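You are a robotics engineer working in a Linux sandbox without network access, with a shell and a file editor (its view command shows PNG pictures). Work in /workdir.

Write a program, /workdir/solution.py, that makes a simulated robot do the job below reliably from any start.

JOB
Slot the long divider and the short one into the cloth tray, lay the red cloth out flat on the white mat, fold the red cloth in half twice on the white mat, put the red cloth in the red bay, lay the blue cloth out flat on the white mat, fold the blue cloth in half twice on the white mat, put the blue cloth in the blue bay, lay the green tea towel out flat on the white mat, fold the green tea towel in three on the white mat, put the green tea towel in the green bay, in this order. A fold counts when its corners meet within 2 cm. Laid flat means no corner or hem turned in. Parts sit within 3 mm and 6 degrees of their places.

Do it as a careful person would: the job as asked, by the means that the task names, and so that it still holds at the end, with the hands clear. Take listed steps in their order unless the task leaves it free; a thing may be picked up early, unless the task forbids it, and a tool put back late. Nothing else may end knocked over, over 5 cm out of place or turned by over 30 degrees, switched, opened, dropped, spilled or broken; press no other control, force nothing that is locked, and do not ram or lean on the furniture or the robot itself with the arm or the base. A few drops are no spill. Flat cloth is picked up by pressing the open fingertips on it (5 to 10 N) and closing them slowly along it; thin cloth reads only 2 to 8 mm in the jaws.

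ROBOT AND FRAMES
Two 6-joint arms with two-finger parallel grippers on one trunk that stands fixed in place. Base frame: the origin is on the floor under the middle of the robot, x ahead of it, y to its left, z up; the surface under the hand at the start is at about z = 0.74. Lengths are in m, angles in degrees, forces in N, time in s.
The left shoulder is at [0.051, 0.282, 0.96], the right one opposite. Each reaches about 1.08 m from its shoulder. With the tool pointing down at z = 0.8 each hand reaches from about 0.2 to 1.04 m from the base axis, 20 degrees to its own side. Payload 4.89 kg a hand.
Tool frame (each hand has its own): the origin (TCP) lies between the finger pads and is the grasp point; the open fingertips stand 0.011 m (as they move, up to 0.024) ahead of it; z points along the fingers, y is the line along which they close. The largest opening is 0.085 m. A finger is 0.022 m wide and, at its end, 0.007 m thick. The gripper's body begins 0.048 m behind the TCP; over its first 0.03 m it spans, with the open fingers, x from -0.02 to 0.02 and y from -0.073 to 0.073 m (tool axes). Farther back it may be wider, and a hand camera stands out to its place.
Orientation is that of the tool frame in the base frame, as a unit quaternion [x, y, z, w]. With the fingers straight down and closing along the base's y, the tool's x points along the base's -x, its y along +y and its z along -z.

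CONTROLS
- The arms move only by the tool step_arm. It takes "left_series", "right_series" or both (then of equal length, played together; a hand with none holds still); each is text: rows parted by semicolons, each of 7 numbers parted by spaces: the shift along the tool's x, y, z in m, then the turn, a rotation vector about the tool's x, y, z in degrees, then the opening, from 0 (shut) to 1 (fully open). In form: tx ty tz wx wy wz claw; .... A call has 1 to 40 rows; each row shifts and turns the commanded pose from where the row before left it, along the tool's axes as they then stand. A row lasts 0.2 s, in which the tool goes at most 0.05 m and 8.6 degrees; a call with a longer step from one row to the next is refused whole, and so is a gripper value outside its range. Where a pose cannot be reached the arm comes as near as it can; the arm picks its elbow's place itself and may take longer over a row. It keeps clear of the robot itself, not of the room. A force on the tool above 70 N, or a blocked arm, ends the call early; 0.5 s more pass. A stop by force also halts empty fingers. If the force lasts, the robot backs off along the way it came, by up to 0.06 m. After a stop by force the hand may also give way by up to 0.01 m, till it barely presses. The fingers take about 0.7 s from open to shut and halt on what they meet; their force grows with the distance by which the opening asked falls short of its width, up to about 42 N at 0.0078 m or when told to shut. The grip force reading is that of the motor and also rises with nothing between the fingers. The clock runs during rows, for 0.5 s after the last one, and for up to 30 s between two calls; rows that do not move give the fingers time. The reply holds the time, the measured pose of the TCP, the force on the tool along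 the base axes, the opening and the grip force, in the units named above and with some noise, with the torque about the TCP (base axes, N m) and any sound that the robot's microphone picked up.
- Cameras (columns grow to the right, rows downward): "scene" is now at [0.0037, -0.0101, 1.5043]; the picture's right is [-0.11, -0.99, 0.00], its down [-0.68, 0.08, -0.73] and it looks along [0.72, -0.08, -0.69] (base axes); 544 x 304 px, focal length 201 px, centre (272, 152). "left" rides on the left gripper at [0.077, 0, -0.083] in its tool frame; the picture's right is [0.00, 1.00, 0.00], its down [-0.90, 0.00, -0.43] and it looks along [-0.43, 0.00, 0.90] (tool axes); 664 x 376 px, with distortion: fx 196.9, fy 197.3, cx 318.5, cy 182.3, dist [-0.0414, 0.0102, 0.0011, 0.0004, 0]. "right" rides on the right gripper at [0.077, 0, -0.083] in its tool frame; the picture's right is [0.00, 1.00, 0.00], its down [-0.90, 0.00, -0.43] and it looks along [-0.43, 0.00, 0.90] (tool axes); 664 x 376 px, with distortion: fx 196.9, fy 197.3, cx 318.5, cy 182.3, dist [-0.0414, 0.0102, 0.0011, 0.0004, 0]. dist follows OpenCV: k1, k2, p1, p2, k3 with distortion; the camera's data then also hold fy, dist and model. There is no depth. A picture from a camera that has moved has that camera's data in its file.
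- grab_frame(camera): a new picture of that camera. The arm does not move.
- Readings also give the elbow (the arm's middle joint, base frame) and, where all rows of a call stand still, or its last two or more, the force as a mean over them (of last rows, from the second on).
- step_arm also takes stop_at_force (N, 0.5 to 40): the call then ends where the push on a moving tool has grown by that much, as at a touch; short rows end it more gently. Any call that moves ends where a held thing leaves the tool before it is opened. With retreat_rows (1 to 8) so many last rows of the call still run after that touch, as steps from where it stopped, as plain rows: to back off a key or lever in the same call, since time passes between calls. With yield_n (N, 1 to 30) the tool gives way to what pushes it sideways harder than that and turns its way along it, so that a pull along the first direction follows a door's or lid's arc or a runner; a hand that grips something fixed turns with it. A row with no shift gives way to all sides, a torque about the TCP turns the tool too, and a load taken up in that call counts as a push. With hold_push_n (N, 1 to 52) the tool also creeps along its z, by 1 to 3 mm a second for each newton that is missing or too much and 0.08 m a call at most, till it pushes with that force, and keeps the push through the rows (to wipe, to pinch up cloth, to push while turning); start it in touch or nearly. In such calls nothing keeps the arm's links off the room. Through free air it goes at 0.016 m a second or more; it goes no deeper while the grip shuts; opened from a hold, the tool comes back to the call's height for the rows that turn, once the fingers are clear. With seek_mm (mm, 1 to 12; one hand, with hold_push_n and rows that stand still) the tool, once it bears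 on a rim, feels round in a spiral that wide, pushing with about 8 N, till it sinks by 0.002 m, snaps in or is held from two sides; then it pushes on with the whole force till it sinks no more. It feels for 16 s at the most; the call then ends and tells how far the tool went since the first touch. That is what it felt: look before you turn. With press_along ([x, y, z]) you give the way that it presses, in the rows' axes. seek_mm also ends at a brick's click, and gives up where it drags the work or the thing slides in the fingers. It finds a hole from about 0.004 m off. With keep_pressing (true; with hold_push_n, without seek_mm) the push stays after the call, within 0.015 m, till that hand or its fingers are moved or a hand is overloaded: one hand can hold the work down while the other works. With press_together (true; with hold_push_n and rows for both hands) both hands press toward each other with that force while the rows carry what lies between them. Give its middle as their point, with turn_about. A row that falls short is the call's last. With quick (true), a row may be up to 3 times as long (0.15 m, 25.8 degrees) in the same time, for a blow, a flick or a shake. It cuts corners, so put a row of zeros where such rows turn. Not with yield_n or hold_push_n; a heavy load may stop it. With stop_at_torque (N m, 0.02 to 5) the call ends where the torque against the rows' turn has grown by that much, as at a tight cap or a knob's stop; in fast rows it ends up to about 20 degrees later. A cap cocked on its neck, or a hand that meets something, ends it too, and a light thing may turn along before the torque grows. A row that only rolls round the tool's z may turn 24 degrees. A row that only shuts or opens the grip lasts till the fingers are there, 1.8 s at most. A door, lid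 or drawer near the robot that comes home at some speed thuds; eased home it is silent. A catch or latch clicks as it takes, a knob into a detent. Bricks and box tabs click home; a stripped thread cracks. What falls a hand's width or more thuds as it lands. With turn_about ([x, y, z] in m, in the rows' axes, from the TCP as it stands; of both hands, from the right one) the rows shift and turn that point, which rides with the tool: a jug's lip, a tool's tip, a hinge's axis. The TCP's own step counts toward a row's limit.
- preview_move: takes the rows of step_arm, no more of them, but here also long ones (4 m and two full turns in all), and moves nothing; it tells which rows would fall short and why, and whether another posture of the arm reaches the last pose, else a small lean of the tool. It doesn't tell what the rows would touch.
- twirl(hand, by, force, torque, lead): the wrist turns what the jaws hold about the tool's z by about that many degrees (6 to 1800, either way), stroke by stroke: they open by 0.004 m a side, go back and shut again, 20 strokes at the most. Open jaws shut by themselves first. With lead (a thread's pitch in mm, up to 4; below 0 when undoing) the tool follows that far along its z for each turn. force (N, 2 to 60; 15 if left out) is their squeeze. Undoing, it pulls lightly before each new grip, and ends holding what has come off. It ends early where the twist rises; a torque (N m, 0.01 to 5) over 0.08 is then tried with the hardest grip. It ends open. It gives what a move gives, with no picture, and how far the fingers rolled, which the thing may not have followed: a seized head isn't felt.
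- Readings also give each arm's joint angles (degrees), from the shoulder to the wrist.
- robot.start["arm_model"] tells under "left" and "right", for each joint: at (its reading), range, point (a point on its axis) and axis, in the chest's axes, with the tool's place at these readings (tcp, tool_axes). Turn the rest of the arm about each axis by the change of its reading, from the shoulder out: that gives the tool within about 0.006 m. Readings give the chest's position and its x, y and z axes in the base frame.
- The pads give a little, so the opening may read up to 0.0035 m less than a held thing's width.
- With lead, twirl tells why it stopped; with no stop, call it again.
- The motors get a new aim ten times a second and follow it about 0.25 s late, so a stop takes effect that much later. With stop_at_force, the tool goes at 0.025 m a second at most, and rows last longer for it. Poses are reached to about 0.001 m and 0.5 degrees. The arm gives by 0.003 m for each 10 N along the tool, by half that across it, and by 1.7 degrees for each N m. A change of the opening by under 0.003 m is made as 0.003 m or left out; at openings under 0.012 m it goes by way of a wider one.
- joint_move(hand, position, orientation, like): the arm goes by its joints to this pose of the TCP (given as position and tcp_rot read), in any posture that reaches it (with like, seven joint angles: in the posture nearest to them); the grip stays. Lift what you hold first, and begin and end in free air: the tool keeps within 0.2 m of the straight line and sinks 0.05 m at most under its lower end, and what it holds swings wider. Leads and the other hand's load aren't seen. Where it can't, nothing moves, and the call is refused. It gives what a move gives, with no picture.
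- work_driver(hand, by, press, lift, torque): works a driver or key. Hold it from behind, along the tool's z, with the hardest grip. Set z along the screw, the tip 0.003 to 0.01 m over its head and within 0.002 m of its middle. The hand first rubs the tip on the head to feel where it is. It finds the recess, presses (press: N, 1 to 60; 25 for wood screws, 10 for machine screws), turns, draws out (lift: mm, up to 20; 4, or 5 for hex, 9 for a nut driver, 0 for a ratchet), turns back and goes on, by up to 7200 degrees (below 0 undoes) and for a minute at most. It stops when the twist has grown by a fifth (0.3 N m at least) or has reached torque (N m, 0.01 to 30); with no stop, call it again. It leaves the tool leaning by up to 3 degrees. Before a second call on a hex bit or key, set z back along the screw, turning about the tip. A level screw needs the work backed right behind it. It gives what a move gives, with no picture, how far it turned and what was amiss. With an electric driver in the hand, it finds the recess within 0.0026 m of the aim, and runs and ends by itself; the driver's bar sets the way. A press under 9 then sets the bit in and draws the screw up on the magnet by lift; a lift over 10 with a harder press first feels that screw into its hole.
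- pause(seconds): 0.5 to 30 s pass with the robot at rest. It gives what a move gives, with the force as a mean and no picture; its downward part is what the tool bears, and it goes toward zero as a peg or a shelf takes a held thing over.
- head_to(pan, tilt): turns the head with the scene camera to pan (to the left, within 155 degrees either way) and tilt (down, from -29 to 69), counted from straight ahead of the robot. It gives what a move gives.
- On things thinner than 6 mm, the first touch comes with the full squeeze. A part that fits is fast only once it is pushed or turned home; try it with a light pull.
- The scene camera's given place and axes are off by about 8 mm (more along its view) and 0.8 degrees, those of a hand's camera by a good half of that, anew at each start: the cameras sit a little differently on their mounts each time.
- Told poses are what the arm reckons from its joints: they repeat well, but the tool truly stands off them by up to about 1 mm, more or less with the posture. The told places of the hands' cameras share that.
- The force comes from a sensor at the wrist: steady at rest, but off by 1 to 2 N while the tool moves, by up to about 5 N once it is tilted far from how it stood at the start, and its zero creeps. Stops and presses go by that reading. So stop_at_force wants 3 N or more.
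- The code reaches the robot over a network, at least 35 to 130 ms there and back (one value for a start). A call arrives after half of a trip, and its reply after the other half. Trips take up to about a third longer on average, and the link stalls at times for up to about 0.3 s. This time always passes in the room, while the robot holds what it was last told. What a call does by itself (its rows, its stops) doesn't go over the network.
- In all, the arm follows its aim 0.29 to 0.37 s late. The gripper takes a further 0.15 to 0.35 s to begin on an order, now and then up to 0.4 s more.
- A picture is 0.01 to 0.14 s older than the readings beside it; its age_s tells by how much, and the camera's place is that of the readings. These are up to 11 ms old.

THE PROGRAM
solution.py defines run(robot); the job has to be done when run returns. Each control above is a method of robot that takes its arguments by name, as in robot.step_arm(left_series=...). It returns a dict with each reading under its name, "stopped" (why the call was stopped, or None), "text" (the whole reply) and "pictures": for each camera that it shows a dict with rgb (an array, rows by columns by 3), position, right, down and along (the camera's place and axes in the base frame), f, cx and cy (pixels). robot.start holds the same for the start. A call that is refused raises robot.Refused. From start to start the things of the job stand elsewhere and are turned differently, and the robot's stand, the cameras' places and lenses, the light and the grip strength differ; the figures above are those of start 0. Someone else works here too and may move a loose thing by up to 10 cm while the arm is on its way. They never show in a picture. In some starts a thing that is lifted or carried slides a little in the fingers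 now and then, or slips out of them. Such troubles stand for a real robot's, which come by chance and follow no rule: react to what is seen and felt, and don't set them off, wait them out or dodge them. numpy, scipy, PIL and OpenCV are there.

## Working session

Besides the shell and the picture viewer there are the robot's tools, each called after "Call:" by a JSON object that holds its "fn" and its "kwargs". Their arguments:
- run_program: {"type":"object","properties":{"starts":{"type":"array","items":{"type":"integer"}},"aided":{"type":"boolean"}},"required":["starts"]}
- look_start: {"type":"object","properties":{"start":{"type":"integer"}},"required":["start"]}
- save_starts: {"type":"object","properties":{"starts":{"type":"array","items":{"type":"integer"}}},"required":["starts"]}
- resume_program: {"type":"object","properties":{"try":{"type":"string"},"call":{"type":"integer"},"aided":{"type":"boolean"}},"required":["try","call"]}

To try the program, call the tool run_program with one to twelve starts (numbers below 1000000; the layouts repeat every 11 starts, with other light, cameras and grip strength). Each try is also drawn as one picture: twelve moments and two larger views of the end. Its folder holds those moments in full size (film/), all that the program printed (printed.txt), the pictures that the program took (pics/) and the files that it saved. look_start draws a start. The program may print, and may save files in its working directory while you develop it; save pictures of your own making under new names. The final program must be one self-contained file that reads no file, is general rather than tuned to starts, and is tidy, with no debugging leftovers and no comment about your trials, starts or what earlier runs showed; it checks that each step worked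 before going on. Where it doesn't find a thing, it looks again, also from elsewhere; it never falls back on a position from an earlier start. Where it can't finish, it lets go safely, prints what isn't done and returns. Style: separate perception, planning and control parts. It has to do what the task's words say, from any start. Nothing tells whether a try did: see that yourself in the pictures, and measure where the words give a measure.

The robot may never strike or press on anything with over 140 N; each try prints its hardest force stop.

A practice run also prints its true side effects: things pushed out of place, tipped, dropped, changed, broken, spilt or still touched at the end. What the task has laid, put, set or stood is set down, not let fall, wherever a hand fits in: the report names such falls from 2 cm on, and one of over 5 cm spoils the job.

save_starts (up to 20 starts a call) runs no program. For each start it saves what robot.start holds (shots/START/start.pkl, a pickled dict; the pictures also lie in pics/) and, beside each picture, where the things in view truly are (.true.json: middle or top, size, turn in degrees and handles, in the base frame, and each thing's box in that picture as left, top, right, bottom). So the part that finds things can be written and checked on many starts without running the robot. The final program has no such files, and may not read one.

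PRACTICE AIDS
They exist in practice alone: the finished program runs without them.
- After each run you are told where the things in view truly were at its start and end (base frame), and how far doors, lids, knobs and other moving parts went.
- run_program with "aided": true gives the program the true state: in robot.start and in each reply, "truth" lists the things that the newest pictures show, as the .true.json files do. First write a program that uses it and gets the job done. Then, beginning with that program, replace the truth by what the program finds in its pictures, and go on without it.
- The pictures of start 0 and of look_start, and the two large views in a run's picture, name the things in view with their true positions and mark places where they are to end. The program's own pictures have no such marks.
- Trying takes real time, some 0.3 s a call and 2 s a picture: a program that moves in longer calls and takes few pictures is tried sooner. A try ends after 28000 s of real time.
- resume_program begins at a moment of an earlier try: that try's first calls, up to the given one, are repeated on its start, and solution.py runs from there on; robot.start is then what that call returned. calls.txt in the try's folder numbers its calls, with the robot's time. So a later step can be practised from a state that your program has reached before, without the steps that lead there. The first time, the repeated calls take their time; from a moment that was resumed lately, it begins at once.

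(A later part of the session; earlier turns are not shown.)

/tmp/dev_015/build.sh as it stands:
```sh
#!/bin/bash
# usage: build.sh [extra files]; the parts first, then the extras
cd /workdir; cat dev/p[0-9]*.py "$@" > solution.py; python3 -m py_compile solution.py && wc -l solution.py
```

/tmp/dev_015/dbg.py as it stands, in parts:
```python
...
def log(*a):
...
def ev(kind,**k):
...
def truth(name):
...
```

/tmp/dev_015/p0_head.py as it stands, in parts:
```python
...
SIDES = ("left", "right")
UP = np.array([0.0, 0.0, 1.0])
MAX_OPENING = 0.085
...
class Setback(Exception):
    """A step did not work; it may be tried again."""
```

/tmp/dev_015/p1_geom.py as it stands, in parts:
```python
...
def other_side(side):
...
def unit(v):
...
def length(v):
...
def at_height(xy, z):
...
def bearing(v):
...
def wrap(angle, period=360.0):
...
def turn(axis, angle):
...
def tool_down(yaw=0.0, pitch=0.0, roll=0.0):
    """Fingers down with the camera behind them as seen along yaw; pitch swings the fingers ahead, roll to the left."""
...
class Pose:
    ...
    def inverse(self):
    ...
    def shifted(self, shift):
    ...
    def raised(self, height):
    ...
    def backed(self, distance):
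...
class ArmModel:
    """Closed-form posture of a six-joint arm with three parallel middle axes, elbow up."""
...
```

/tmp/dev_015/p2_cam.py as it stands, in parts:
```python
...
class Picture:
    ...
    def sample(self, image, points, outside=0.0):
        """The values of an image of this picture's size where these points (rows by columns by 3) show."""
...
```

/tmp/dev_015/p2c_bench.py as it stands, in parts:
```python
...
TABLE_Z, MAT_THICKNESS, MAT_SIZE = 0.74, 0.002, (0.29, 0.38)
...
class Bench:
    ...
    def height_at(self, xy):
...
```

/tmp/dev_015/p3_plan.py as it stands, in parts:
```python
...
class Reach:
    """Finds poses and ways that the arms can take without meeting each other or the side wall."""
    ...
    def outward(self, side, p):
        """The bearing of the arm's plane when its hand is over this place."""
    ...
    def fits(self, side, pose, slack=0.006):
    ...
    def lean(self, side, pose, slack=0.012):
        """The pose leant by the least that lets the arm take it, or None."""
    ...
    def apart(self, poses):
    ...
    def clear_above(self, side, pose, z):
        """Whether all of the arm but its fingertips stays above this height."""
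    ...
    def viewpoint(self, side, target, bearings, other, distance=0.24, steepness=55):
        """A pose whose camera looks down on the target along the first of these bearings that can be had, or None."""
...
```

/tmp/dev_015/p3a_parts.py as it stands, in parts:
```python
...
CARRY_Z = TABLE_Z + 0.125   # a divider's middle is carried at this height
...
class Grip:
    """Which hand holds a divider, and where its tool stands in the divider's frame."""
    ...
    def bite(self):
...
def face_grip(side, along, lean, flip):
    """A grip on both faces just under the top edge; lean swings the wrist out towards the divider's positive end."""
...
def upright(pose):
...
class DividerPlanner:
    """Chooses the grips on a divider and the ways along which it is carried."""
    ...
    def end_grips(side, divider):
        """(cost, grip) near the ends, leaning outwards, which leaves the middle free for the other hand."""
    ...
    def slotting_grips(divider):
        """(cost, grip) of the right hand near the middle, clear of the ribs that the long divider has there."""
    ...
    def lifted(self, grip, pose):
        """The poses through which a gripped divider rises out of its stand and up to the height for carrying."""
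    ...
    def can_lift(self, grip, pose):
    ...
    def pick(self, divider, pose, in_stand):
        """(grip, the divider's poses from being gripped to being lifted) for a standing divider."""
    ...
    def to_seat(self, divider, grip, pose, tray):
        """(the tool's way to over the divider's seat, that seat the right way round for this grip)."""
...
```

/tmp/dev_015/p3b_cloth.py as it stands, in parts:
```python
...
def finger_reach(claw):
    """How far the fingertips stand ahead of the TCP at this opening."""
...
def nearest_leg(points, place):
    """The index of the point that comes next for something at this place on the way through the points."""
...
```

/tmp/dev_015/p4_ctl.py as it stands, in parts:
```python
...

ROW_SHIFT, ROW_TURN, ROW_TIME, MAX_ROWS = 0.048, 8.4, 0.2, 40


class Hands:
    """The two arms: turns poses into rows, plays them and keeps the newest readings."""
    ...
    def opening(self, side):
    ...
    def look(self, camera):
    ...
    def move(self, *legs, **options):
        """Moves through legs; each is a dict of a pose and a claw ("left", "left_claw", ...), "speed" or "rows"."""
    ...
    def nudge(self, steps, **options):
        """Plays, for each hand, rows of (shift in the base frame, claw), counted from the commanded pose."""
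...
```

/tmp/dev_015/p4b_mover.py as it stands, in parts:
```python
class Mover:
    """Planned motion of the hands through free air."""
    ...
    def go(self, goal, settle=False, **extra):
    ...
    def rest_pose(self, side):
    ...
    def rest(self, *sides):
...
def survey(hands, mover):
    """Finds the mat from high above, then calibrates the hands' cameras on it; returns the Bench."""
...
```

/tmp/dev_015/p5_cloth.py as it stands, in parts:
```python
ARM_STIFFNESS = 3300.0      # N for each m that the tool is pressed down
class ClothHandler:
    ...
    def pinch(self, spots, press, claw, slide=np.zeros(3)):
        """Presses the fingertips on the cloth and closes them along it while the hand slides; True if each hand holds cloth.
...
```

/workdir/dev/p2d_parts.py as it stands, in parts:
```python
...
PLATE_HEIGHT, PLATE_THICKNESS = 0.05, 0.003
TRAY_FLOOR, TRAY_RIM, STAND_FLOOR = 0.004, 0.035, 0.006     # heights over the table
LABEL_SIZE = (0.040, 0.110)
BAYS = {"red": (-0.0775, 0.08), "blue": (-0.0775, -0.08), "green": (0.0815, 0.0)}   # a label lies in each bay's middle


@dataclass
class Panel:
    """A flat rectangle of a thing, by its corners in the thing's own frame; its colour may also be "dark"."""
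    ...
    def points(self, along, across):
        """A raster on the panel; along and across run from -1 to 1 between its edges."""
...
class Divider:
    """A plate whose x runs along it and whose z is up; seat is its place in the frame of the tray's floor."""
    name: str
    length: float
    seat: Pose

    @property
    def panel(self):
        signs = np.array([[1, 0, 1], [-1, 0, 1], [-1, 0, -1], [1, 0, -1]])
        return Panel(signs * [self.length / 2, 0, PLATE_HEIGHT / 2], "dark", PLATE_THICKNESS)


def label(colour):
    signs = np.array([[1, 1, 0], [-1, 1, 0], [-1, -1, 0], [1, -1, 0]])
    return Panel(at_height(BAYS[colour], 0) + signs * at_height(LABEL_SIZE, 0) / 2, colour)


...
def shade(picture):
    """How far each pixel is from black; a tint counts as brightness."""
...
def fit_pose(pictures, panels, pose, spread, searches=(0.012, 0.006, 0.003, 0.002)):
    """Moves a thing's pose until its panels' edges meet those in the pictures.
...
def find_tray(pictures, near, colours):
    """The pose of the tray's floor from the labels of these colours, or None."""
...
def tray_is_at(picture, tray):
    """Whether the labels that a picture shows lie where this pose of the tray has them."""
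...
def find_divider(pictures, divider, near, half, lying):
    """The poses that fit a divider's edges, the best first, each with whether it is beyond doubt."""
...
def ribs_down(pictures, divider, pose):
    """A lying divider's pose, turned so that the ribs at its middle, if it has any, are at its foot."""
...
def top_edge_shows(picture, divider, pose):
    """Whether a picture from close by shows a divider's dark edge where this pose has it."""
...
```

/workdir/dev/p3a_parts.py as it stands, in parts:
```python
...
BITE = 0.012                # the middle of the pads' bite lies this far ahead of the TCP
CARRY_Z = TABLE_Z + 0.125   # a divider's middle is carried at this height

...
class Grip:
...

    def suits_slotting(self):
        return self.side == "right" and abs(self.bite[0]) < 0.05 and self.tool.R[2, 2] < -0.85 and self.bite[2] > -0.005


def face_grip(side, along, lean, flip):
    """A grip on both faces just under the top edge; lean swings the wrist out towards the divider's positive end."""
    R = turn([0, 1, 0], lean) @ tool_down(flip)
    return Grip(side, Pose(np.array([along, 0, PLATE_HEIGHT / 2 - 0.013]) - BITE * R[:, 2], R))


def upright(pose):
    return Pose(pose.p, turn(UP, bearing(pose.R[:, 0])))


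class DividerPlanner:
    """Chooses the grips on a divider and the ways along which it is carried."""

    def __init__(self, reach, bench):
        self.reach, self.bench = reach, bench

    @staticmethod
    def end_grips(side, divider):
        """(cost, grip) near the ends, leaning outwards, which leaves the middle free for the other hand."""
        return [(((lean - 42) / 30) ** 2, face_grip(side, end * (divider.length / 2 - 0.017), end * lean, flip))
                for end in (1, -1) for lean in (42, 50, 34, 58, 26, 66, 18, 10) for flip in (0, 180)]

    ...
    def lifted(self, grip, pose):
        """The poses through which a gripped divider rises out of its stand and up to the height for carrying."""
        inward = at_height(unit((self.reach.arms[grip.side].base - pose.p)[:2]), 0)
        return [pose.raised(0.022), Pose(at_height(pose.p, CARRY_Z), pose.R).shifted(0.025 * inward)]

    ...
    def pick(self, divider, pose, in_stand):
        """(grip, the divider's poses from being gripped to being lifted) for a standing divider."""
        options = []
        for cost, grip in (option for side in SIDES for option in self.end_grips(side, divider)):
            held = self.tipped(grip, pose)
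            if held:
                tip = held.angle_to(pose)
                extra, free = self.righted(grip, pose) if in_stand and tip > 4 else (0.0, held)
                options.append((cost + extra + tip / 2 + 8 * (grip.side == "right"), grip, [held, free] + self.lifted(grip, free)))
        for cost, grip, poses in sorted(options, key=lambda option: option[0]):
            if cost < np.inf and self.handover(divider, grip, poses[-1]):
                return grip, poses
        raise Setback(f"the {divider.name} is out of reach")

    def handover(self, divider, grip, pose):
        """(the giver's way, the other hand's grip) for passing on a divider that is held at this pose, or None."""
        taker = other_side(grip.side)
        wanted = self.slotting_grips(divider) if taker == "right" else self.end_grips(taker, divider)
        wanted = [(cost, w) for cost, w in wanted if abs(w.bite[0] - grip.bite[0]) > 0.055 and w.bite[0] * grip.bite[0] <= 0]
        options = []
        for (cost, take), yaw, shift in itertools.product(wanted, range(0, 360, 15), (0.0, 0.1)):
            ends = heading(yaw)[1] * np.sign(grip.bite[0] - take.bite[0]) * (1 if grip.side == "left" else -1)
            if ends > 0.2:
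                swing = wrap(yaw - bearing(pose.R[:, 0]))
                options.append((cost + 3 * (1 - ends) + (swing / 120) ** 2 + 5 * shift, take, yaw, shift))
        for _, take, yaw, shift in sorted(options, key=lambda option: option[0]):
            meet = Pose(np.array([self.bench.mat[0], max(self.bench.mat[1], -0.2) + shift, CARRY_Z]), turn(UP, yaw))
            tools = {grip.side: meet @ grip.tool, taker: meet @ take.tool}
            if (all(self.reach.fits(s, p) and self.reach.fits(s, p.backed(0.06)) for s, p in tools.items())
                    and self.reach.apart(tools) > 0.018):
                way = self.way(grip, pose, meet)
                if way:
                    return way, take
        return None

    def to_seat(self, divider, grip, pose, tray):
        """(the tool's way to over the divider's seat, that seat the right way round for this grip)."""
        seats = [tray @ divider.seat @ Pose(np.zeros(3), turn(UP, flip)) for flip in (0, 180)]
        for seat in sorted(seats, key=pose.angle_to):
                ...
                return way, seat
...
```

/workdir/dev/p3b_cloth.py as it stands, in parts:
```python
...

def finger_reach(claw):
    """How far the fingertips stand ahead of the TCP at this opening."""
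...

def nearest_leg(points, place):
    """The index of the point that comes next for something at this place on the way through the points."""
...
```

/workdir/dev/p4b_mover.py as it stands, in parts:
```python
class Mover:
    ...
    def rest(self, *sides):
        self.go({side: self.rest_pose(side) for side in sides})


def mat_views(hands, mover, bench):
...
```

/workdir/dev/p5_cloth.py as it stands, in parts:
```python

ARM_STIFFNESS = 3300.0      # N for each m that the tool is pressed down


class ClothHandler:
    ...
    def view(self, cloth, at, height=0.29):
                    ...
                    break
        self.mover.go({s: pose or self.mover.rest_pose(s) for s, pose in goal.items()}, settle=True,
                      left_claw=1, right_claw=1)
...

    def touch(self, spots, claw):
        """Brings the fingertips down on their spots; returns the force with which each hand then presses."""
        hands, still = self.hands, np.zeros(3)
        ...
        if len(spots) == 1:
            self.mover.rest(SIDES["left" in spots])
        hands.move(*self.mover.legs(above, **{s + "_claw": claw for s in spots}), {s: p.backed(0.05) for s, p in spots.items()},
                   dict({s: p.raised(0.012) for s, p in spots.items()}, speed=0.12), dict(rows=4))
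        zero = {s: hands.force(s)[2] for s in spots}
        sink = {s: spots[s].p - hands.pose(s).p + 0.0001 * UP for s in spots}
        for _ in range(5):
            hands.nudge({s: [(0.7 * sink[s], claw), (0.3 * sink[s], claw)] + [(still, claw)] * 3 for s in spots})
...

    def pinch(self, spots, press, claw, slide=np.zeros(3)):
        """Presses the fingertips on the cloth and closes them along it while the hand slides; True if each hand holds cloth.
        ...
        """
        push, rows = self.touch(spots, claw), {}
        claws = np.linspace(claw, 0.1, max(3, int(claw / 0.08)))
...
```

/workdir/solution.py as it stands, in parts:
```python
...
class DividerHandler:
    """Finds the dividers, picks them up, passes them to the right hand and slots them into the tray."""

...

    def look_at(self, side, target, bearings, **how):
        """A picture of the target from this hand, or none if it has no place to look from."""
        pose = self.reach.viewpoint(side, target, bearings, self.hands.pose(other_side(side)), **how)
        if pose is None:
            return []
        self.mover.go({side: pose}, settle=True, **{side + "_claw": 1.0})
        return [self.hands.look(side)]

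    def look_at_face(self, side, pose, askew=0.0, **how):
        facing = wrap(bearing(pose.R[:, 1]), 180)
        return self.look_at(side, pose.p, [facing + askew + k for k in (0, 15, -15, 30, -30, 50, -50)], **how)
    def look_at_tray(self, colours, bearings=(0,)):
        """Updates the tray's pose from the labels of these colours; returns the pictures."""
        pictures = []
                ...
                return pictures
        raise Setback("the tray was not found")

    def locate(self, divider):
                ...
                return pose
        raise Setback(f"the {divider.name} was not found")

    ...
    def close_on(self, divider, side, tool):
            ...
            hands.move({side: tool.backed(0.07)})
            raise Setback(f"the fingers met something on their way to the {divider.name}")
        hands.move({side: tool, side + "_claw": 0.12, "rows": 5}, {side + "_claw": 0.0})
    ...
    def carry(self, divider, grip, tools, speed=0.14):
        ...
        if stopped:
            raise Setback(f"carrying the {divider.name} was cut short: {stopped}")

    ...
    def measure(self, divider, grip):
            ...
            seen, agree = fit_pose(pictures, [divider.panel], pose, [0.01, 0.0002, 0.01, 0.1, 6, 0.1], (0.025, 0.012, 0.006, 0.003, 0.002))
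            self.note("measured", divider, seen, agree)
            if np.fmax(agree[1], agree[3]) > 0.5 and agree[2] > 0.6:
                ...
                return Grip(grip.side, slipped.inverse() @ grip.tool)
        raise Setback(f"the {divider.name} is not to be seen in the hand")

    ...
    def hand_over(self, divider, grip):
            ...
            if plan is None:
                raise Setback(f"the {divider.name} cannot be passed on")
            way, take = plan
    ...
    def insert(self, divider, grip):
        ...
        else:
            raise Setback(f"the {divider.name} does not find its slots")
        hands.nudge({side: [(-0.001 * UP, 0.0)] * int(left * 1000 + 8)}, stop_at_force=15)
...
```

View /tmp/a.png

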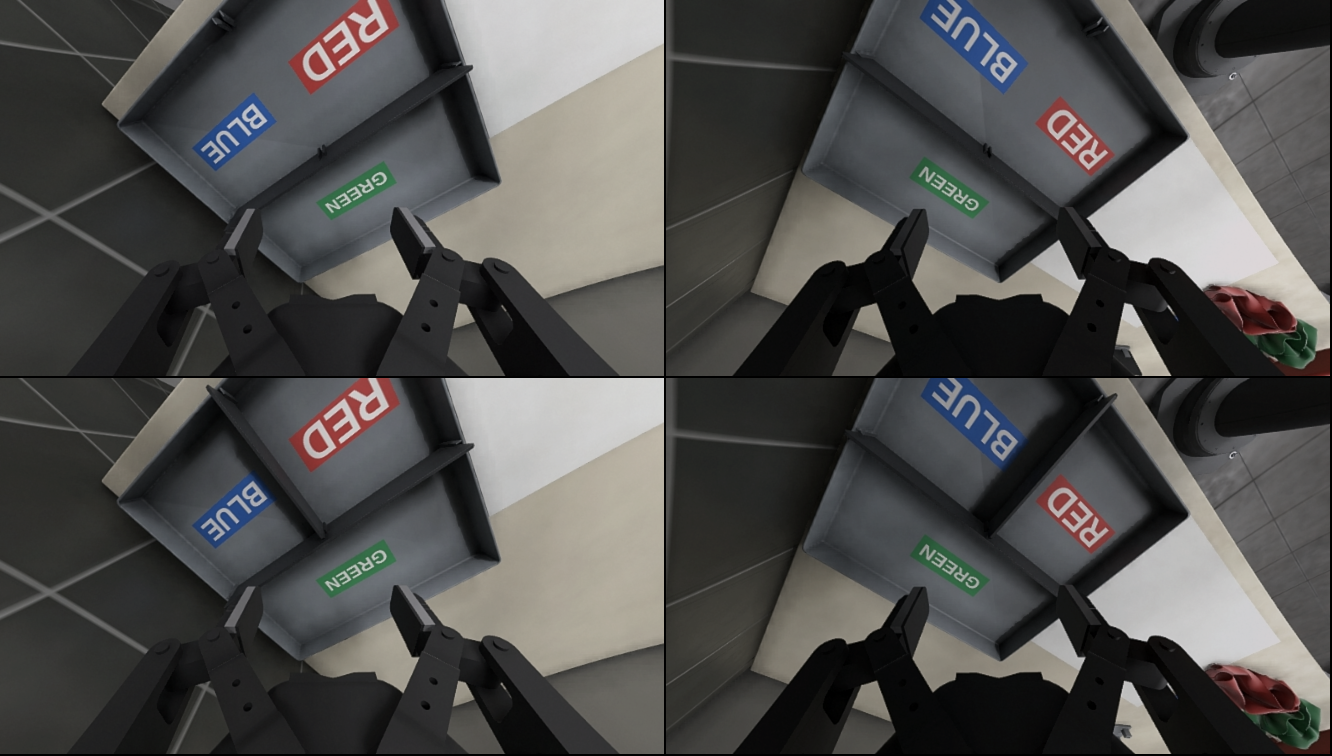

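```bash
cd /workdir; python3 - <<'E'
s=open('dev/p2d_parts.py').read()
s+='''

def stands_at(pictures, divider, pose):
    """Whether all of a divider's face shows darker at this pose than the tray's floor round about."""
    ratios = []
    for picture in pictures:
        face, beyond = (picture.sample(shade(picture), pose @ divider.panel.points(np.linspace(-0.8, 0.8, 30), across), np.nan)
                        for across in (np.linspace(-0.5, 0.6, 5), np.r_[-3:-1.6:4j, 1.6:3:4j]))
        if np.isfinite(face).mean() > 0.5:
            ratios.append(np.nanpercentile(face, 80) / np.nanpercentile(beyond, 70))
    return bool(ratios) and min(ratios) < 0.72
'''
s=s.replace('''def label(colour):''','''DIVIDERS = (Divider("long divider", 0.314, Pose(np.array([0.004, 0, 0.025]), turn(UP, 90))),
            Divider("short divider", 0.158, Pose(np.array([-0.0773, 0, 0.025]), np.eye(3))))


def label(colour):''')
s=s.replace('TRAY_FLOOR, TRAY_RIM, STAND_FLOOR = 0.004, 0.035, 0.006     # heights over the table\n','TRAY_FLOOR, TRAY_RIM, STAND_FLOOR = 0.004, 0.035, 0.006     # heights over the table\nTRAY_HALF = 0.16            # from the tray\'s middle to its walls\n')
open('dev/p2d_parts.py','w').write(s)

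s=open('dev/p3b_cloth.py').read()
a=s.index('def finger_reach('); b=s.index('def nearest_leg(')
fr=s[a:b]; open('dev/p3b_cloth.py','w').write(s[:a]+s[b:])
s=open('dev/p1_geom.py').read()
s=s.replace('@dataclass\nclass Pose:',fr+'@dataclass\nclass Pose:')
open('dev/p1_geom.py','w').write(s)

s=open('dev/p5_cloth.py').read()
a=s.index('    def touch('); b=s.index('    def pinch(')
touch=s[a:b].replace('self.mover.','self.').replace('SIDES["left" in spots]','other_side(*spots)')
s=s[:a]+s[b:]; s=s.replace('self.touch(','self.mover.touch(').replace('\nARM_STIFFNESS = 3300.0      # N for each m that the tool is pressed down\n','')
open('dev/p5_cloth.py','w').write(s)
s=open('dev/p4b_mover.py').read()
s=s.replace('''        self.go({side: self.rest_pose(side) for side in sides})
''','''        self.go({side: self.rest_pose(side) for side in sides})

'''+touch.rstrip()+'\n')
open('dev/p4b_mover.py','w').write(s)
s=open('dev/p4_ctl.py').read()
s=s.replace('MAX_ROWS = 0.048, 8.4, 0.2, 40\n','MAX_ROWS = 0.048, 8.4, 0.2, 40\nARM_STIFFNESS = 3300.0      # N for each m that the tool is pressed down\n')
open('dev/p4_ctl.py','w').write(s)

s=open('dev/p3a_parts.py').read()
s=s.replace('''    def suits_slotting(self):
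        return self.side == "right" and abs''','''    @property
    def on_edges(self):
        return abs(self.tool.R[2, 1]) > 0.7

    def suits_slotting(self):
        return self.side == "right" and abs''')
s=s.replace('''def face_grip(side, along, lean, flip):
    """A grip on both faces just under the top edge;''','''def face_grip(side, along, lean, flip, depth=0.013):
    """A grip on both faces just under the top edge;''').replace('PLATE_HEIGHT / 2 - 0.013])','PLATE_HEIGHT / 2 - depth])')
a=s.index('def upright('); b=s.index('class DividerPlanner')
s=s[:a]+s[b:]
s=s.replace('''face_grip(side, end * (divider.length / 2 - 0.017), end * lean, flip))''','''face_grip(side, end * (divider.length / 2 - END_IN), end * lean, flip, END_DEPTH))''')
s=s.replace("CARRY_Z = ","END_IN, END_DEPTH = 0.017, 0.013\nCARRY_Z = ",1)
s=s.replace('''        """The poses through which a gripped divider rises out of its stand and up to the height for carrying."""''','''        """The poses through which a gripped divider rises out of its stand or slots and up to the height for carrying."""''')
s=s.replace('''return [pose.raised(0.022), Pose''','''return [pose.raised(0.04 if grip.suits_slotting() else 0.022), Pose''')
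a=s.index('    def handover('); b=s.index('    def to_seat(')
s=s[:a]+'''    def pick_lying(self, divider, pose, tray):
        """(side, the tool's pose) for taking a lying divider by its two long edges, or None."""
        options = []
        offsets = (0.05, 0.06) if divider.length < 0.2 else (0.06, 0.09, 0.12, 0.14)
        for side, along, end, flip in itertools.product(SIDES, offsets, (1, -1), (0, 180)):
            place, R = pose @ [end * along, 0, 0], tool_down(bearing(pose.R[:, 0]) + flip)
            fingers = tray.inverse() @ (Pose(place, R) @ list(itertools.product((-0.011, 0.011), (-0.04, 0.04), (0,))))
            outmost, floor = abs(fingers[:, :2]).max(axis=1), self.bench.height_at(place)
            walls = np.minimum(abs(outmost - TRAY_HALF), np.where(outmost < TRAY_HALF, abs(fingers[:, 0]), 1))
            floor = max(tray.p[2] if outmost.max() < TRAY_HALF else floor, place[2] - 0.014)
            tool = Pose(at_height(place, floor + finger_reach(EDGE_CLAW)), R)
            grip = Grip(side, pose.inverse() @ tool)
            if ((walls.min() > 0.012 or floor > TABLE_Z + TRAY_RIM - 0.012) and self.can_lift(grip, pose)
                    and self.handover(divider, grip, self.lifted(grip, pose)[-1])):
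                options.append((10 * along + (side == "right") + (walls.min() < 0.025), side, tool))
        return min(options, key=lambda option: option[0])[1:] if options else None

    def draw_free(self, divider, pose, tray):
        """(side, the tool's pose, its shift) for drawing a lying divider to where the fingers get round it."""
        in_tray = abs((tray.inverse() @ pose.p)[:2]).max() < TRAY_HALF
        goal = tray @ [-0.07, 0, 0] if in_tray else at_height(self.bench.mat, TABLE_Z)
        for along, side in itertools.product((0.025, -0.025, divider.length / 2 - 0.02, 0.02 - divider.length / 2), SIDES[::1 - 2 * in_tray]):
            place = pose @ [along, 0, 0]
            tool = self.reach.lean(side, Pose(place.copy(), tool_down(self.reach.outward(side, place))))
            if tool and self.reach.clear_above(side, tool.raised(0.02), TABLE_Z + 0.01):
                way = at_height(goal - place, 0)
                return side, tool.shifted(-finger_reach(0) * tool.R[:, 2]), min(0.08, length(way)) * unit(way)
        raise Setback(f"the {divider.name} lies out of reach")

    def handover(self, divider, grip, pose):
        """(the giver's way, the other hand's grip) for passing on a divider that is held at this pose, or None."""
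        taker = other_side(grip.side)
        wanted = self.slotting_grips(divider) if taker == "right" else self.end_grips(taker, divider)
        wanted = [(cost, w) for cost, w in wanted if abs(w.bite[0] - grip.bite[0]) > 0.055 and w.bite[0] * grip.bite[0] <= 0]
        tilt = turn([1, 0, 0], -45 * np.sign(grip.tool.R[1, 2]) * grip.on_edges)
        options = []
        for (cost, take), yaw, shift in itertools.product(wanted, range(0, 360, 15), (0.0, 0.1)):
            wrists = turn(UP, yaw) @ tilt @ (grip.tool.backed(0.2).p - take.tool.backed(0.2).p)
            uncrossed = unit(wrists[:2])[1] * (1 if grip.side == "left" else -1)
            if uncrossed > 0.2:
                swing = wrap(yaw - bearing(pose.R[:, 0]))
                options.append((cost + 3 * (1 - uncrossed) + (swing / 120) ** 2 + 5 * shift, take, yaw, shift))
        for _, take, yaw, shift in sorted(options, key=lambda option: option[0]):
            meet = Pose(np.array([self.bench.mat[0], max(self.bench.mat[1], -0.2) + shift, CARRY_Z]), turn(UP, yaw) @ tilt)
            tools = {grip.side: meet @ grip.tool, taker: meet @ take.tool}
            if (all(self.reach.fits(s, p) and self.reach.fits(s, p.backed(0.06)) for s, p in tools.items())
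                    and self.reach.apart(tools) > 0.018):
                way = self.way(grip, pose, meet)
                if way:
                    return way, take
        return None

'''+s[b:]
s=s.replace("END_IN, END_DEPTH =","EDGE_CLAW = 0.76            # the opening with which the fingers come down round a lying divider\nEND_IN, END_DEPTH =")
s=s.replace('''        for cost, grip, poses in sorted(options, key=lambda option: option[0]):
            if cost < np.inf and self.handover(divider, grip, poses[-1]):''','''        for cost, grip in self.slotting_grips(divider):
            if self.can_lift(grip, pose) and self.reach.fits(grip.side, (pose @ grip.tool).backed(0.07)):
                options.append((cost - 10, grip, [pose, pose] + self.lifted(grip, pose)))
        for cost, grip, poses in sorted(options, key=lambda option: option[0]):
            if cost < np.inf and (grip.suits_slotting() or self.handover(divider, grip, poses[-1])):''')
open('dev/p3a_parts.py','w').write(s)
E
cat > dev/p4c_parts.py <<'E'


class DividerHandler:
    """Finds the dividers, picks them up, passes them to the right hand and slots them into the tray."""

    def __init__(self, hands, mover, bench):
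        self.hands, self.mover, self.bench = hands, mover, bench
        self.reach = mover.reach
        self.planner = DividerPlanner(self.reach, bench)
        self.tray = Pose(at_height(bench.mat + turn(UP, bench.yaw)[:2, :2] @ [0.03, -0.37], TABLE_Z), turn(UP, bench.yaw))
        self.grip = None            # how the divider in work is held
        self.last_seen = {}         # where each divider was when a hand last had it
        self.stands = []            # where dividers stood in a stand, which looks much like one lying down

    def note(self, tag, *things):
        pass

    def look_at_face(self, side, pose, askew=0.0, **how):
        facing = wrap(bearing(pose.R[:, 0]) + 90, 180)
        return self.mover.look_at(side, pose.p, [facing + askew + k for k in (0, 15, -15, 30, -30, 50, -50)], **how)

    def look_at_tray(self, colours, bearings=(-35, 40)):
        """Updates the tray's pose from the labels of these colours; returns the pictures."""
        pictures = []
        for yaw, distance in [(yaw, 0.24) for yaw in bearings] + [(0, 0.36), (70, 0.3), (-70, 0.3)]:
            pictures += self.mover.look_at("right", self.tray.p, [yaw, yaw - 15, yaw + 15], distance=distance, steepness=72)
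            tray = len(pictures) >= len(bearings) and find_tray(pictures, self.tray, colours)
            if tray:
                self.tray = tray
                return pictures
        raise Setback("the tray was not found")

    def search(self, divider, middle, lying):
        """The pose of a divider near a place, seen first from afar and then from close by, or None."""
        side = SIDES[bool(lying and middle[1] < self.bench.mat[1] + 0.05)]
        self.mover.rest(other_side(side))
        pictures = [p for yaw in (-25, 20) for p in self.mover.look_at(side, middle, [yaw, yaw - 20, yaw + 20], distance=0.4,
                                                                       steepness=65 if lying else 50)]
        tried = list(self.stands) if lying else []
        for rough, _ in pictures and find_divider(pictures, divider, middle, 0.25, lying):
            if all(length((rough.p - place)[:2]) > 0.05 for place in tried):
                tried.append(rough.p)
                close = self.look_at_face(side, rough, 20, steepness=42) + self.look_at_face(side, rough, -20, steepness=80 if lying else 66)
                for pose, sure in close and find_divider(close, divider, rough.p, 0.12, lying):
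                    if sure:
                        return ribs_down(close, divider, pose) if lying else pose
        return None

    def locate(self, divider):
        """The pose of a divider that is in no hand."""
        places = [(at_height(self.bench.mat + shift, TABLE_Z), lying) for lying in (False, True)
                  for shift in ([0.27, 0.25], [0.05, 0.0], [0.2, 0.45], [0.2, -0.3])]
        if divider.name in self.last_seen:
            pose = self.search(divider, at_height(self.last_seen[divider.name], TABLE_Z), lying=True)
            if pose or self.seated(divider):
                return pose or self.tray @ divider.seat
        for middle, lying in places:
            pose = self.search(divider, middle, lying)
            if pose:
                return pose
        raise Setback(f"the {divider.name} was not found")

    def has_hold(self, grip):
        low, high = (0.04, 0.055) if grip.on_edges else (0.0008, 0.006)
        return low < self.hands.opening(grip.side) < high

    def held_pose(self):
        return self.hands.pose(self.grip.side) @ self.grip.tool.inverse()

    def check_hold(self, divider):
        self.last_seen[divider.name] = self.held_pose().p
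        if not self.has_hold(self.grip):
            raise Setback(f"the {self.grip.side} hand does not hold the {divider.name}")

    def close_on(self, divider, grip, seen, held):
        """Brings the open fingers over the top edge of a divider that is seen at one pose and shuts them for holding it at another."""
        hands, side, tool = self.hands, grip.side, held @ grip.tool
        claw = side + "_claw"
        self.mover.go({side: tool.backed(0.07)}, settle=True, **{claw: 1.0})
        if not top_edge_shows(hands.look(side), divider, seen):
            raise Setback(f"the {divider.name} is no longer where it was")
        hands.move({claw: 0.36}, {side: tool.backed(0.034)}, dict(rows=2))
        if hands.move({side: tool.backed(-0.002)}, stop_at_force=5):
            hands.move({side: tool.backed(0.07)})
            raise Setback(f"the fingers met something on their way to the {divider.name}")
        hands.move({side: tool, claw: 0.15, "rows": 5}, dict(rows=3))
        self.note("half shut", divider, held)
        hands.move({claw: 0.0})
        self.note("shut", divider, held)

    def carry(self, divider, tools, speed=0.14):
        stopped = self.hands.move(*[{self.grip.side: tool, "speed": speed} for tool in tools], dict(rows=2))
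        self.check_hold(divider)
        if stopped:
            raise Setback(f"carrying the {divider.name} was cut short: {stopped}")

    def measure(self, divider):
        """Corrects the grip by what the other hand's camera sees."""
        grip, pose, pictures = self.grip, self.held_pose(), []
        spread = [0.01, 0.005, 0, 5, 0, 6] if grip.on_edges else [0.01, 0, 0.01, 0, 6, 0]
        for askew in (0, 25, -25, 50, -50):
            pictures += self.look_at_face(other_side(grip.side), pose, askew, distance=0.2, steepness=75 if grip.on_edges else 45)
            self.check_hold(divider)
            seen, agree = fit_pose(pictures[-2:], [divider.panel], pose, spread, (0.03, 0.012, 0.006, 0.003, 0.002))
            self.note("measured", divider, seen, agree)
            if np.fmax(agree[1], agree[3]) > 0.6 and agree[2] > 0.6 and len(pictures) > grip.on_edges:
                self.grip = Grip(grip.side, seen.inverse() @ self.hands.pose(grip.side))
                return
        raise Setback(f"the {divider.name} is not to be seen in the hand")

    def pick_standing(self, divider, pose):
        in_stand = pose.p[2] > TABLE_Z + (PLATE_HEIGHT + STAND_FLOOR) / 2 and length(pose.p - self.tray.p) > TRAY_HALF
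        grip, poses = self.planner.pick(divider, pose, in_stand)
        self.stands += [pose.p] * bool(in_stand)
        self.mover.rest(other_side(grip.side))
        self.close_on(divider, grip, pose, poses[0])
        self.grip = grip
        self.check_hold(divider)
        self.carry(divider, [pose @ grip.tool for pose in poses[1:3]], speed=0.04)
        self.carry(divider, [poses[3] @ grip.tool])

    def pick_lying(self, divider, pose):
        """Takes a lying divider by its edges; where the fingers cannot get round it, only draws it to a freer place."""
        hands, plan = self.hands, self.planner.pick_lying(divider, pose, self.tray)
        self.last_seen[divider.name] = pose.p
        if plan is None:
            side, tool, shift = self.planner.draw_free(divider, pose, self.tray)
            push = self.mover.touch({side: tool}, 0.0, slack=0.012)[side]
            hands.nudge({side: [((push - 5) / ARM_STIFFNESS * UP, 0.0)] + [(shift / 12, 0.0)] * 12 + [(0.04 * UP, 0.0)]})
            return
        side, tool = plan
        push = self.mover.touch({side: tool}, EDGE_CLAW)[side]
        claws = np.linspace(EDGE_CLAW, PLATE_HEIGHT / MAX_OPENING, 5)
        rises = np.diff(finger_reach(claws)) + push / ARM_STIFFNESS / 4
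        hands.nudge({side: [(rise * UP, claw) for rise, claw in zip(rises, claws[1:])] + [(0 * UP, 0.45), (0 * UP, 0.0)]})
        self.grip = Grip(side, pose.inverse() @ hands.pose(side))
        self.note("edges", divider, pose)
        self.check_hold(divider)
        self.carry(divider, [pose @ self.grip.tool for pose in self.planner.lifted(self.grip, pose)], speed=0.06)

    def hand_over(self, divider):
        """Passes the divider to the other hand."""
        giver = self.grip.side
        self.mover.rest(other_side(giver))
        for _ in range(3):
            plan = self.planner.handover(divider, self.grip, self.held_pose())
            if plan is None:
                raise Setback(f"the {divider.name} cannot be passed on")
            way, take = plan
            self.carry(divider, way)
            expected = self.held_pose()
            self.measure(divider)
            if length(expected.p - self.held_pose().p) < 0.012:
                break
        self.close_on(divider, take, self.held_pose(), self.held_pose())
        if not self.has_hold(take):
            raise Setback(f"the {take.side} hand missed the {divider.name}")
        self.hands.move({giver + "_claw": self.hands.opening(giver) / MAX_OPENING + 0.35}, {giver: self.hands.pose(giver).backed(0.07)})
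        self.grip = take

    def feel_down(self, divider, aim):
        """Lowers the divider past the rim step by step; returns None if it is in, else the end (1 or -1; 0 for both) that met something."""
        hands, side = self.hands, self.grip.side
        for height in (0.037, 0.036):
            self.carry(divider, [aim.raised(height) @ self.grip.tool], speed=0.05)
        self.note("over", divider, self.held_pose())
        force, torque = hands.force(side), hands.torque(side)
        for height in (0.031, 0.029, 0.027, 0.024, 0.02):
            hands.nudge({side: [((aim.p[2] + height - self.held_pose().p[2]) * UP, 0.0)] + [(0 * UP, 0.0)] * 3})
            push, twist = (hands.force(side) - force)[2], (hands.torque(side) - torque) @ aim.R[:, 1]
            self.note("step", divider, self.held_pose(), height, push, twist)
            if push > 5 or abs(twist) > 0.14:
                return -np.sign(twist) * (abs(twist) > 0.03 * push)
        return None

    def insert(self, divider):
        """Brings the divider over its slots, lowers it into them, trying beside its aim where it meets the rim, and lets go."""
        hands, side = self.hands, self.grip.side
        self.mover.rest(other_side(side))
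        for _ in range(3):
            way, seat = self.planner.to_seat(divider, self.grip, self.held_pose(), self.tray)
            self.carry(divider, way)
            pictures = [hands.look(side)]
            if tray_is_at(pictures[0], self.tray):
                break
            self.note("tray moved", divider, self.held_pose())
            self.carry(divider, [hands.pose(side).shifted([-0.04, 0.05, 0.04])])
            self.tray = find_tray(pictures + [hands.look(side)], self.tray, list(BAYS)) or self.tray
        along = 0.0
        for aside in (0.0, 0.0, 0.0, 0.0025, 0.0025, -0.0025, -0.0025):
            aim = seat.shifted(seat.R @ [along, aside, 0])
            end = self.feel_down(divider, aim)
            if end is None:
                break
            along -= 0.0015 * end
        else:
            raise Setback(f"the {divider.name} does not find its slots")
        hands.nudge({side: [(-0.002 * UP, 0.0)] * 14}, stop_at_force=10)
        self.check_hold(divider)
        self.note("down", divider, self.held_pose())
        if self.held_pose().p[2] - seat.p[2] > 0.004:
            raise Setback(f"the {divider.name} sticks in its slots")
        hands.move({side + "_claw": 0.3}, {side: hands.pose(side).raised(0.08)})
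        self.grip = None

    def seated(self, divider):
        """Whether the divider is seen to stand at its seat."""
        facing = wrap(bearing((self.tray @ divider.seat).R[:, 1]), 180)
        pictures = self.look_at_tray(list(BAYS), (-35, 40) if abs(facing) < 45 else (-70, 70))
        return stands_at(pictures, divider, self.tray @ divider.seat)

    def regroup(self):
        """After a setback, lifts the hands clear; a hand that still holds the divider keeps it."""
        hands = self.hands
        self.grip = self.grip if self.grip and self.has_hold(self.grip) else None
        for side in SIDES:
            pose, keeps = hands.pose(side), self.grip and self.grip.side == side
            if not keeps:
                hands.move({side + "_claw": max(hands.claw[side], hands.opening(side) / MAX_OPENING + 0.3)}, {side: pose.backed(0.05)})
            elif self.held_pose().p[2] < CARRY_Z - 0.01:
                hands.move({side: pose.raised(CARRY_Z - self.held_pose().p[2]), "speed": 0.06})

    def show(self, divider):
        """Brings a divider that the right hand holds over the mat, where the left hand can see it."""
        pose = self.held_pose()
        way = self.planner.way(self.grip, pose, Pose(at_height(self.bench.mat + [0, 0.03], CARRY_Z), pose.R))
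        if way and length(way[-1].p - self.hands.pose("right").p) > 0.12:
            self.mover.rest("left")
            self.carry(divider, way)

    def advance(self, divider):
        """Takes the next step with a divider; returns whether it is now in its slots."""
        if self.grip is None:
            pose = self.locate(divider)
            self.note("located", divider, pose)
            (self.pick_standing if abs(pose.R[2, 2]) > 0.8 else self.pick_lying)(divider, pose)
        elif not self.grip.suits_slotting():
            self.hand_over(divider)
        else:
            self.show(divider)
            self.measure(divider)
            if self.grip.suits_slotting():
                self.insert(divider)
                return self.seated(divider)
        return False

    def put_down(self):
        """Sets a divider that is still held down on the mat."""
        if self.grip:
            side, pose = self.grip.side, self.held_pose()
            self.mover.rest(other_side(side))
            way = self.planner.way(self.grip, pose, Pose(at_height(self.bench.mat, CARRY_Z), pose.R)) or [self.hands.pose(side)]
            self.hands.move(*[{side: tool, "speed": 0.14} for tool in way])
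            self.hands.move({side: self.hands.pose(side).raised(TABLE_Z - CARRY_Z)}, stop_at_force=4)
            self.hands.move({side + "_claw": 1.0}, {side: self.hands.pose(side).backed(0.08)})
            self.grip = None

    def slot(self, divider):
        """Slots one divider into the tray."""
        trouble = Setback(f"the {divider.name} is not seen in its slots")
        self.look_at_tray(list(BAYS), (0, 80, -80))
        for _ in range(18):
            try:
                if self.advance(divider):
                    return
            except Setback as setback:
                trouble = setback
                self.note("setback", divider, self.tray, setback)
                self.regroup()
        self.put_down()
        raise trouble
E
python3 - <<'E'
s=open('/workdir/dev/p4b_mover.py').read()
s=s.replace('''    def touch(self, spots, claw):
        """Brings the fingertips down on their spots; returns the force with which each hand then presses."""''','''    def look_at(self, side, target, bearings, **how):
        """A list with a picture of the target from this hand, or an empty one if it has no place to look from."""
        pose = self.reach.viewpoint(side, target, bearings, self.hands.pose(other_side(side)), **how)
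        if pose is None:
            return []
        self.go({side: pose}, settle=True, **{side + "_claw": 1.0})
        return [self.hands.look(side)]

    def touch(self, spots, claw, slack=0.0):
        """Brings the fingertips down on their spots, whose height may be off by slack; returns how hard each hand then presses."""''')
s=s.replace("dict({s: p.raised(0.012) for s, p in spots.items()}, speed=0.12)","dict({s: p.raised(0.012 + slack) for s, p in spots.items()}, speed=0.12)")
s=s.replace("+ 0.0001 * UP for s in spots}\n        for _ in range(5):","+ (slack + 0.0001) * UP for s in spots}\n        for _ in range(5 + int(2000 * slack)):")
open('/workdir/dev/p4b_mover.py','w').write(s)
E
sed -n 20,60p dev/p4b_mover.py
cat > dev/x11.py <<'E'

def dnote(self,tag,D,pose,*rest):
    t=truth(D.name); ev(tag,divider=D.name,pose=(pose.p,pose.R)); st=truth('divider stand'); tr=truth('cloth tray')
    err='' if t is None else f"err {(pose.R.T@(pose.p-t['centre'])*1000).round(1)} yaw {wrap(bearing(pose.R[:,0])-t['yaw'],180):.1f} pitch {np.degrees(pose.R[2,0]):.1f} up {pose.R[2,2]:.2f} true {t['centre']} {t['yaw']} {t.get('tilt')}"
    log('    *',tag,D.name,pose.p,err,*[round(r,3) if isinstance(r,float) else r for r in rest],*(['| stand',st and (st['centre'],st['yaw'],st['tilt']),'tray',tr and (tr['centre'],tr['yaw']),self.tray.p,round(bearing(self.tray.R[:,0]),2)] if tag in('located','over','tray moved','shut') else []))
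DividerHandler.note=dnote
def run(robot):
    global END_IN,END_DEPTH
    try:
        H=Hands(robot); _H[0]=H; st=robot.start
        reach=Reach({h:ArmModel(st['arm_model'][h],np.array(st['chest position'])) for h in SIDES}); M=Mover(H,reach)
        b=survey(H,M); log('  survey',b,truth('white mat'))
        P=DividerHandler(H,M,b)
        for D in DIVIDERS: P.slot(D); log('   result',D.name,truth(D.name))
        M.rest(*SIDES); H.look('scene')
    except Exception: log(traceback.format_exc()); H.look('left'); H.look('right'); H.look('scene')
    log('real',time.time()-_T0)
E
dev/build.sh dev/dbg.py dev/x11.py; sed -n 1,200p dev/fake2.py
```

```text
        y = 0.36 if side == "left" else max(-0.36, self.reach.wall_y + 0.22)
        return Pose(np.array([0.48, y, 1.02]), tool_down(0))

    def rest(self, *sides):
        self.go({side: self.rest_pose(side) for side in sides})

    def look_at(self, side, target, bearings, **how):
        """A list with a picture of the target from this hand, or an empty one if it has no place to look from."""
        pose = self.reach.viewpoint(side, target, bearings, self.hands.pose(other_side(side)), **how)
        if pose is None:
            return []
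        self.go({side: pose}, settle=True, **{side + "_claw": 1.0})
        return [self.hands.look(side)]

    def touch(self, spots, claw, slack=0.0):
        """Brings the fingertips down on their spots, whose height may be off by slack; returns how hard each hand then presses."""
        hands, still = self.hands, np.zeros(3)
        above = {s: self.reach.lean(s, pose.backed(0.05).raised(0.04), 0.004) or pose.backed(0.05) for s, pose in spots.items()}
        if len(spots) == 1:
            self.rest(other_side(*spots))
        hands.move(*self.legs(above, **{s + "_claw": claw for s in spots}), {s: p.backed(0.05) for s, p in spots.items()},
                   dict({s: p.raised(0.012 + slack) for s, p in spots.items()}, speed=0.12), dict(rows=4))
        zero = {s: hands.force(s)[2] for s in spots}
        sink = {s: spots[s].p - hands.pose(s).p + (slack + 0.0001) * UP for s in spots}
        for _ in range(5 + int(2000 * slack)):
            hands.nudge({s: [(0.7 * sink[s], claw), (0.3 * sink[s], claw)] + [(still, claw)] * 3 for s in spots})
            push = {s: hands.force(s)[2] - zero[s] for s in spots}
            sink = {s: -0.001 * UP * (push[s] < 1.0) for s in spots}
            if min(push.values()) >= 1.0:
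                break
        return push


def mat_views(hands, mover, bench):
    """Pictures of the mat from several sides and heights, for each hand."""
    reach, views = mover.reach, {side: [] for side in SIDES}
    mover.rest("left")
    for side in SIDES[::-1]:
        base = reach.arms[side].base[:2]
        out = unit(bench.mat - base)
        radius = min(length(bench.mat - base) - 0.02, 0.82)
1958 solution.py
# kinematic stand-in with a ray-cast picture: python3 dev/fake2.py START [flat]
import sys,os,pickle,glob,json,types,numpy as np,cv2
m=types.ModuleType('sol'); sys.modules['sol']=m
os.makedirs('/tmp/fk',exist_ok=True); os.chdir('/tmp/fk')
exec(compile(open('/workdir/solution.py').read(),'/workdir/solution.py','exec'),m.__dict__)
globals().update({k:getattr(m,k) for k in 'Pose Rotation turn UP Picture at_height bearing length BAYS'.split()})
class Fake:
    class Refused(Exception): pass
    def __init__(s,i):
        s.start=pickle.load(open(f'/workdir/shots/{i}/start.pkl','rb')); s.st={k:v for k,v in s.start.items() if k!='pictures'}; s.T={}
        for f in glob.glob(f'/workdir/shots/{i}/pics/*.true.json'):
            d=json.load(open(f)); d=d if isinstance(d,list) else d.get('things',d)
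            for t in d: s.T[t['name']]=t
        s.mat=np.array(s.T['white mat']['top']); s.plates={n:Pose(np.array(s.T[n]['centre']),turn(UP,s.T[n]['yaw'])) for n in ('long divider','short divider')}; s.held={}
        s.mount={}; s.rays={}
        for h in ('left','right'):
            d=s.start['pictures'][h]; p=Picture(d); s.mount[h]=s.pose(h).inverse()@p.told
            v,u=np.indices(d['rgb'].shape[:2]); s.rays[h]=p.rays(np.dstack([u,v]))@p.pose.R
        s.st.update(stopped=None,text=''); s.up(); s.start['truth']=s.st['truth']
        s.cloths=getattr(m,'FAKE_CLOTHS',lambda s:[])
    def pose(s,h): return Pose(np.array(s.st[h+'_position']),Rotation.from_quat(s.st[h+'_tcp_rot']).as_matrix())
    def up(s):
        for n,p in s.plates.items(): s.T[n].update(centre=p.p.round(4).tolist(),yaw=bearing(p.R[:,0]))
        s.st['truth']=list(s.T.values())
    def step_arm(s,**k):
        for h in ('left','right'):
            if h+'_series' not in k: continue
            P=s.pose(h); rows=k[h+'_series'].split(';'); assert len(rows)<=40; q=3 if k.get('quick') else 1
            for r in rows:
                v=np.array(r.split(),float); assert np.linalg.norm(v[:3])<=0.05*q and np.linalg.norm(v[3:6])<=8.6*q,v
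                P=P@m.small_pose(v)
                if v[6]>0.05: s.held.pop(h,None)
                elif h not in s.held:
                    for n,p in s.plates.items():
                        b=p.inverse()@(P@[0,0,0.012])
                        if abs(b[1])<0.012 and abs(b[2])<0.03 and abs(b[0])<s.T[n]['size'][0]/2:
                            y=P.R[:,1]*np.sign(P.R[:,1]@p.R[:,1]); R=Rotation.align_vectors([y],[p.R[:,1]])[0].as_matrix()@p.R
                            s.held[h]=(n,P.inverse()@Pose(P@[0,0,0.012]-R@(b*[1,0,1]),R))
                if h in s.held:
                    n,g=s.held[h]
                    if (P@g).p[2]<0.769 and n=='x': break
                    s.plates[n]=P@g
            s.st.update({h+'_position':P.p.round(4).tolist(),h+'_tcp_rot':Rotation.from_matrix(P.R).as_quat().tolist(),h+'_opening':max(0.002,round(v[6]*0.085,4)),h+'_force':[0,0,round(max(0,0.7665-P.p[2])*3300,1)]})
        s.st['clock']=round(s.st['clock']+0.2*len(rows)+0.5,1); s.up()
        return dict(s.st)
    def pause(s,**k): return dict(s.st)
    head_to=pause
    def grab_frame(s,camera):
        d=dict(s.start['pictures'][camera])
        if camera!='scene':
            C=s.pose(camera)@s.mount[camera]; r=s.rays[camera]@C.R.T; im=np.zeros(r.shape,np.float32)+(190,182,160)
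            def on(z): return (C.p+r*((z-C.p[2])/np.minimum(r[...,2:],-1e-3)))[...,:2]
            im[(abs(on(0.742)-s.mat[:2])<(0.145,0.19)).all(-1)]=205
            t=on(0.744)-s.mat[:2]-[0.03,-0.37]; im[(abs(t)<0.16).all(-1)]=(125,130,135)
            for c,col in (('red',(200,60,60)),('blue',(50,100,190)),('green',(60,160,90))): im[(abs(t-BAYS[c])<(0.02,0.055)).all(-1)]=col
            for col,poly in s.cloths(s):
                t=on(0.745); im[np.all([(t-a)@m.left_of(b-a)>0 for a,b in zip(poly,np.roll(poly,-1,0))],axis=0)]={'red':(170,50,50),'blue':(40,70,150),'green':(50,130,70)}[col]
            for n,p in s.plates.items():
                o=p.inverse()@C.p; e=r@p.R+1e-12; h=np.array([s.T[n]['size'][0]/2,0.0015,0.025]); a,b=(-h-o)/e,(h-o)/e
                im[(np.minimum(a,b).max(-1)<np.maximum(a,b).min(-1))&(np.maximum(a,b).min(-1)>0)]=50
            d.update(rgb=cv2.GaussianBlur(im,(0,0),0.7).astype(np.uint8),position=C.p,right=C.R[:,0],down=C.R[:,1],along=C.R[:,2])
        return dict(pictures={camera:d},truth=s.st['truth'],text='')
m.run(Fake(int(sys.argv[1])))
```

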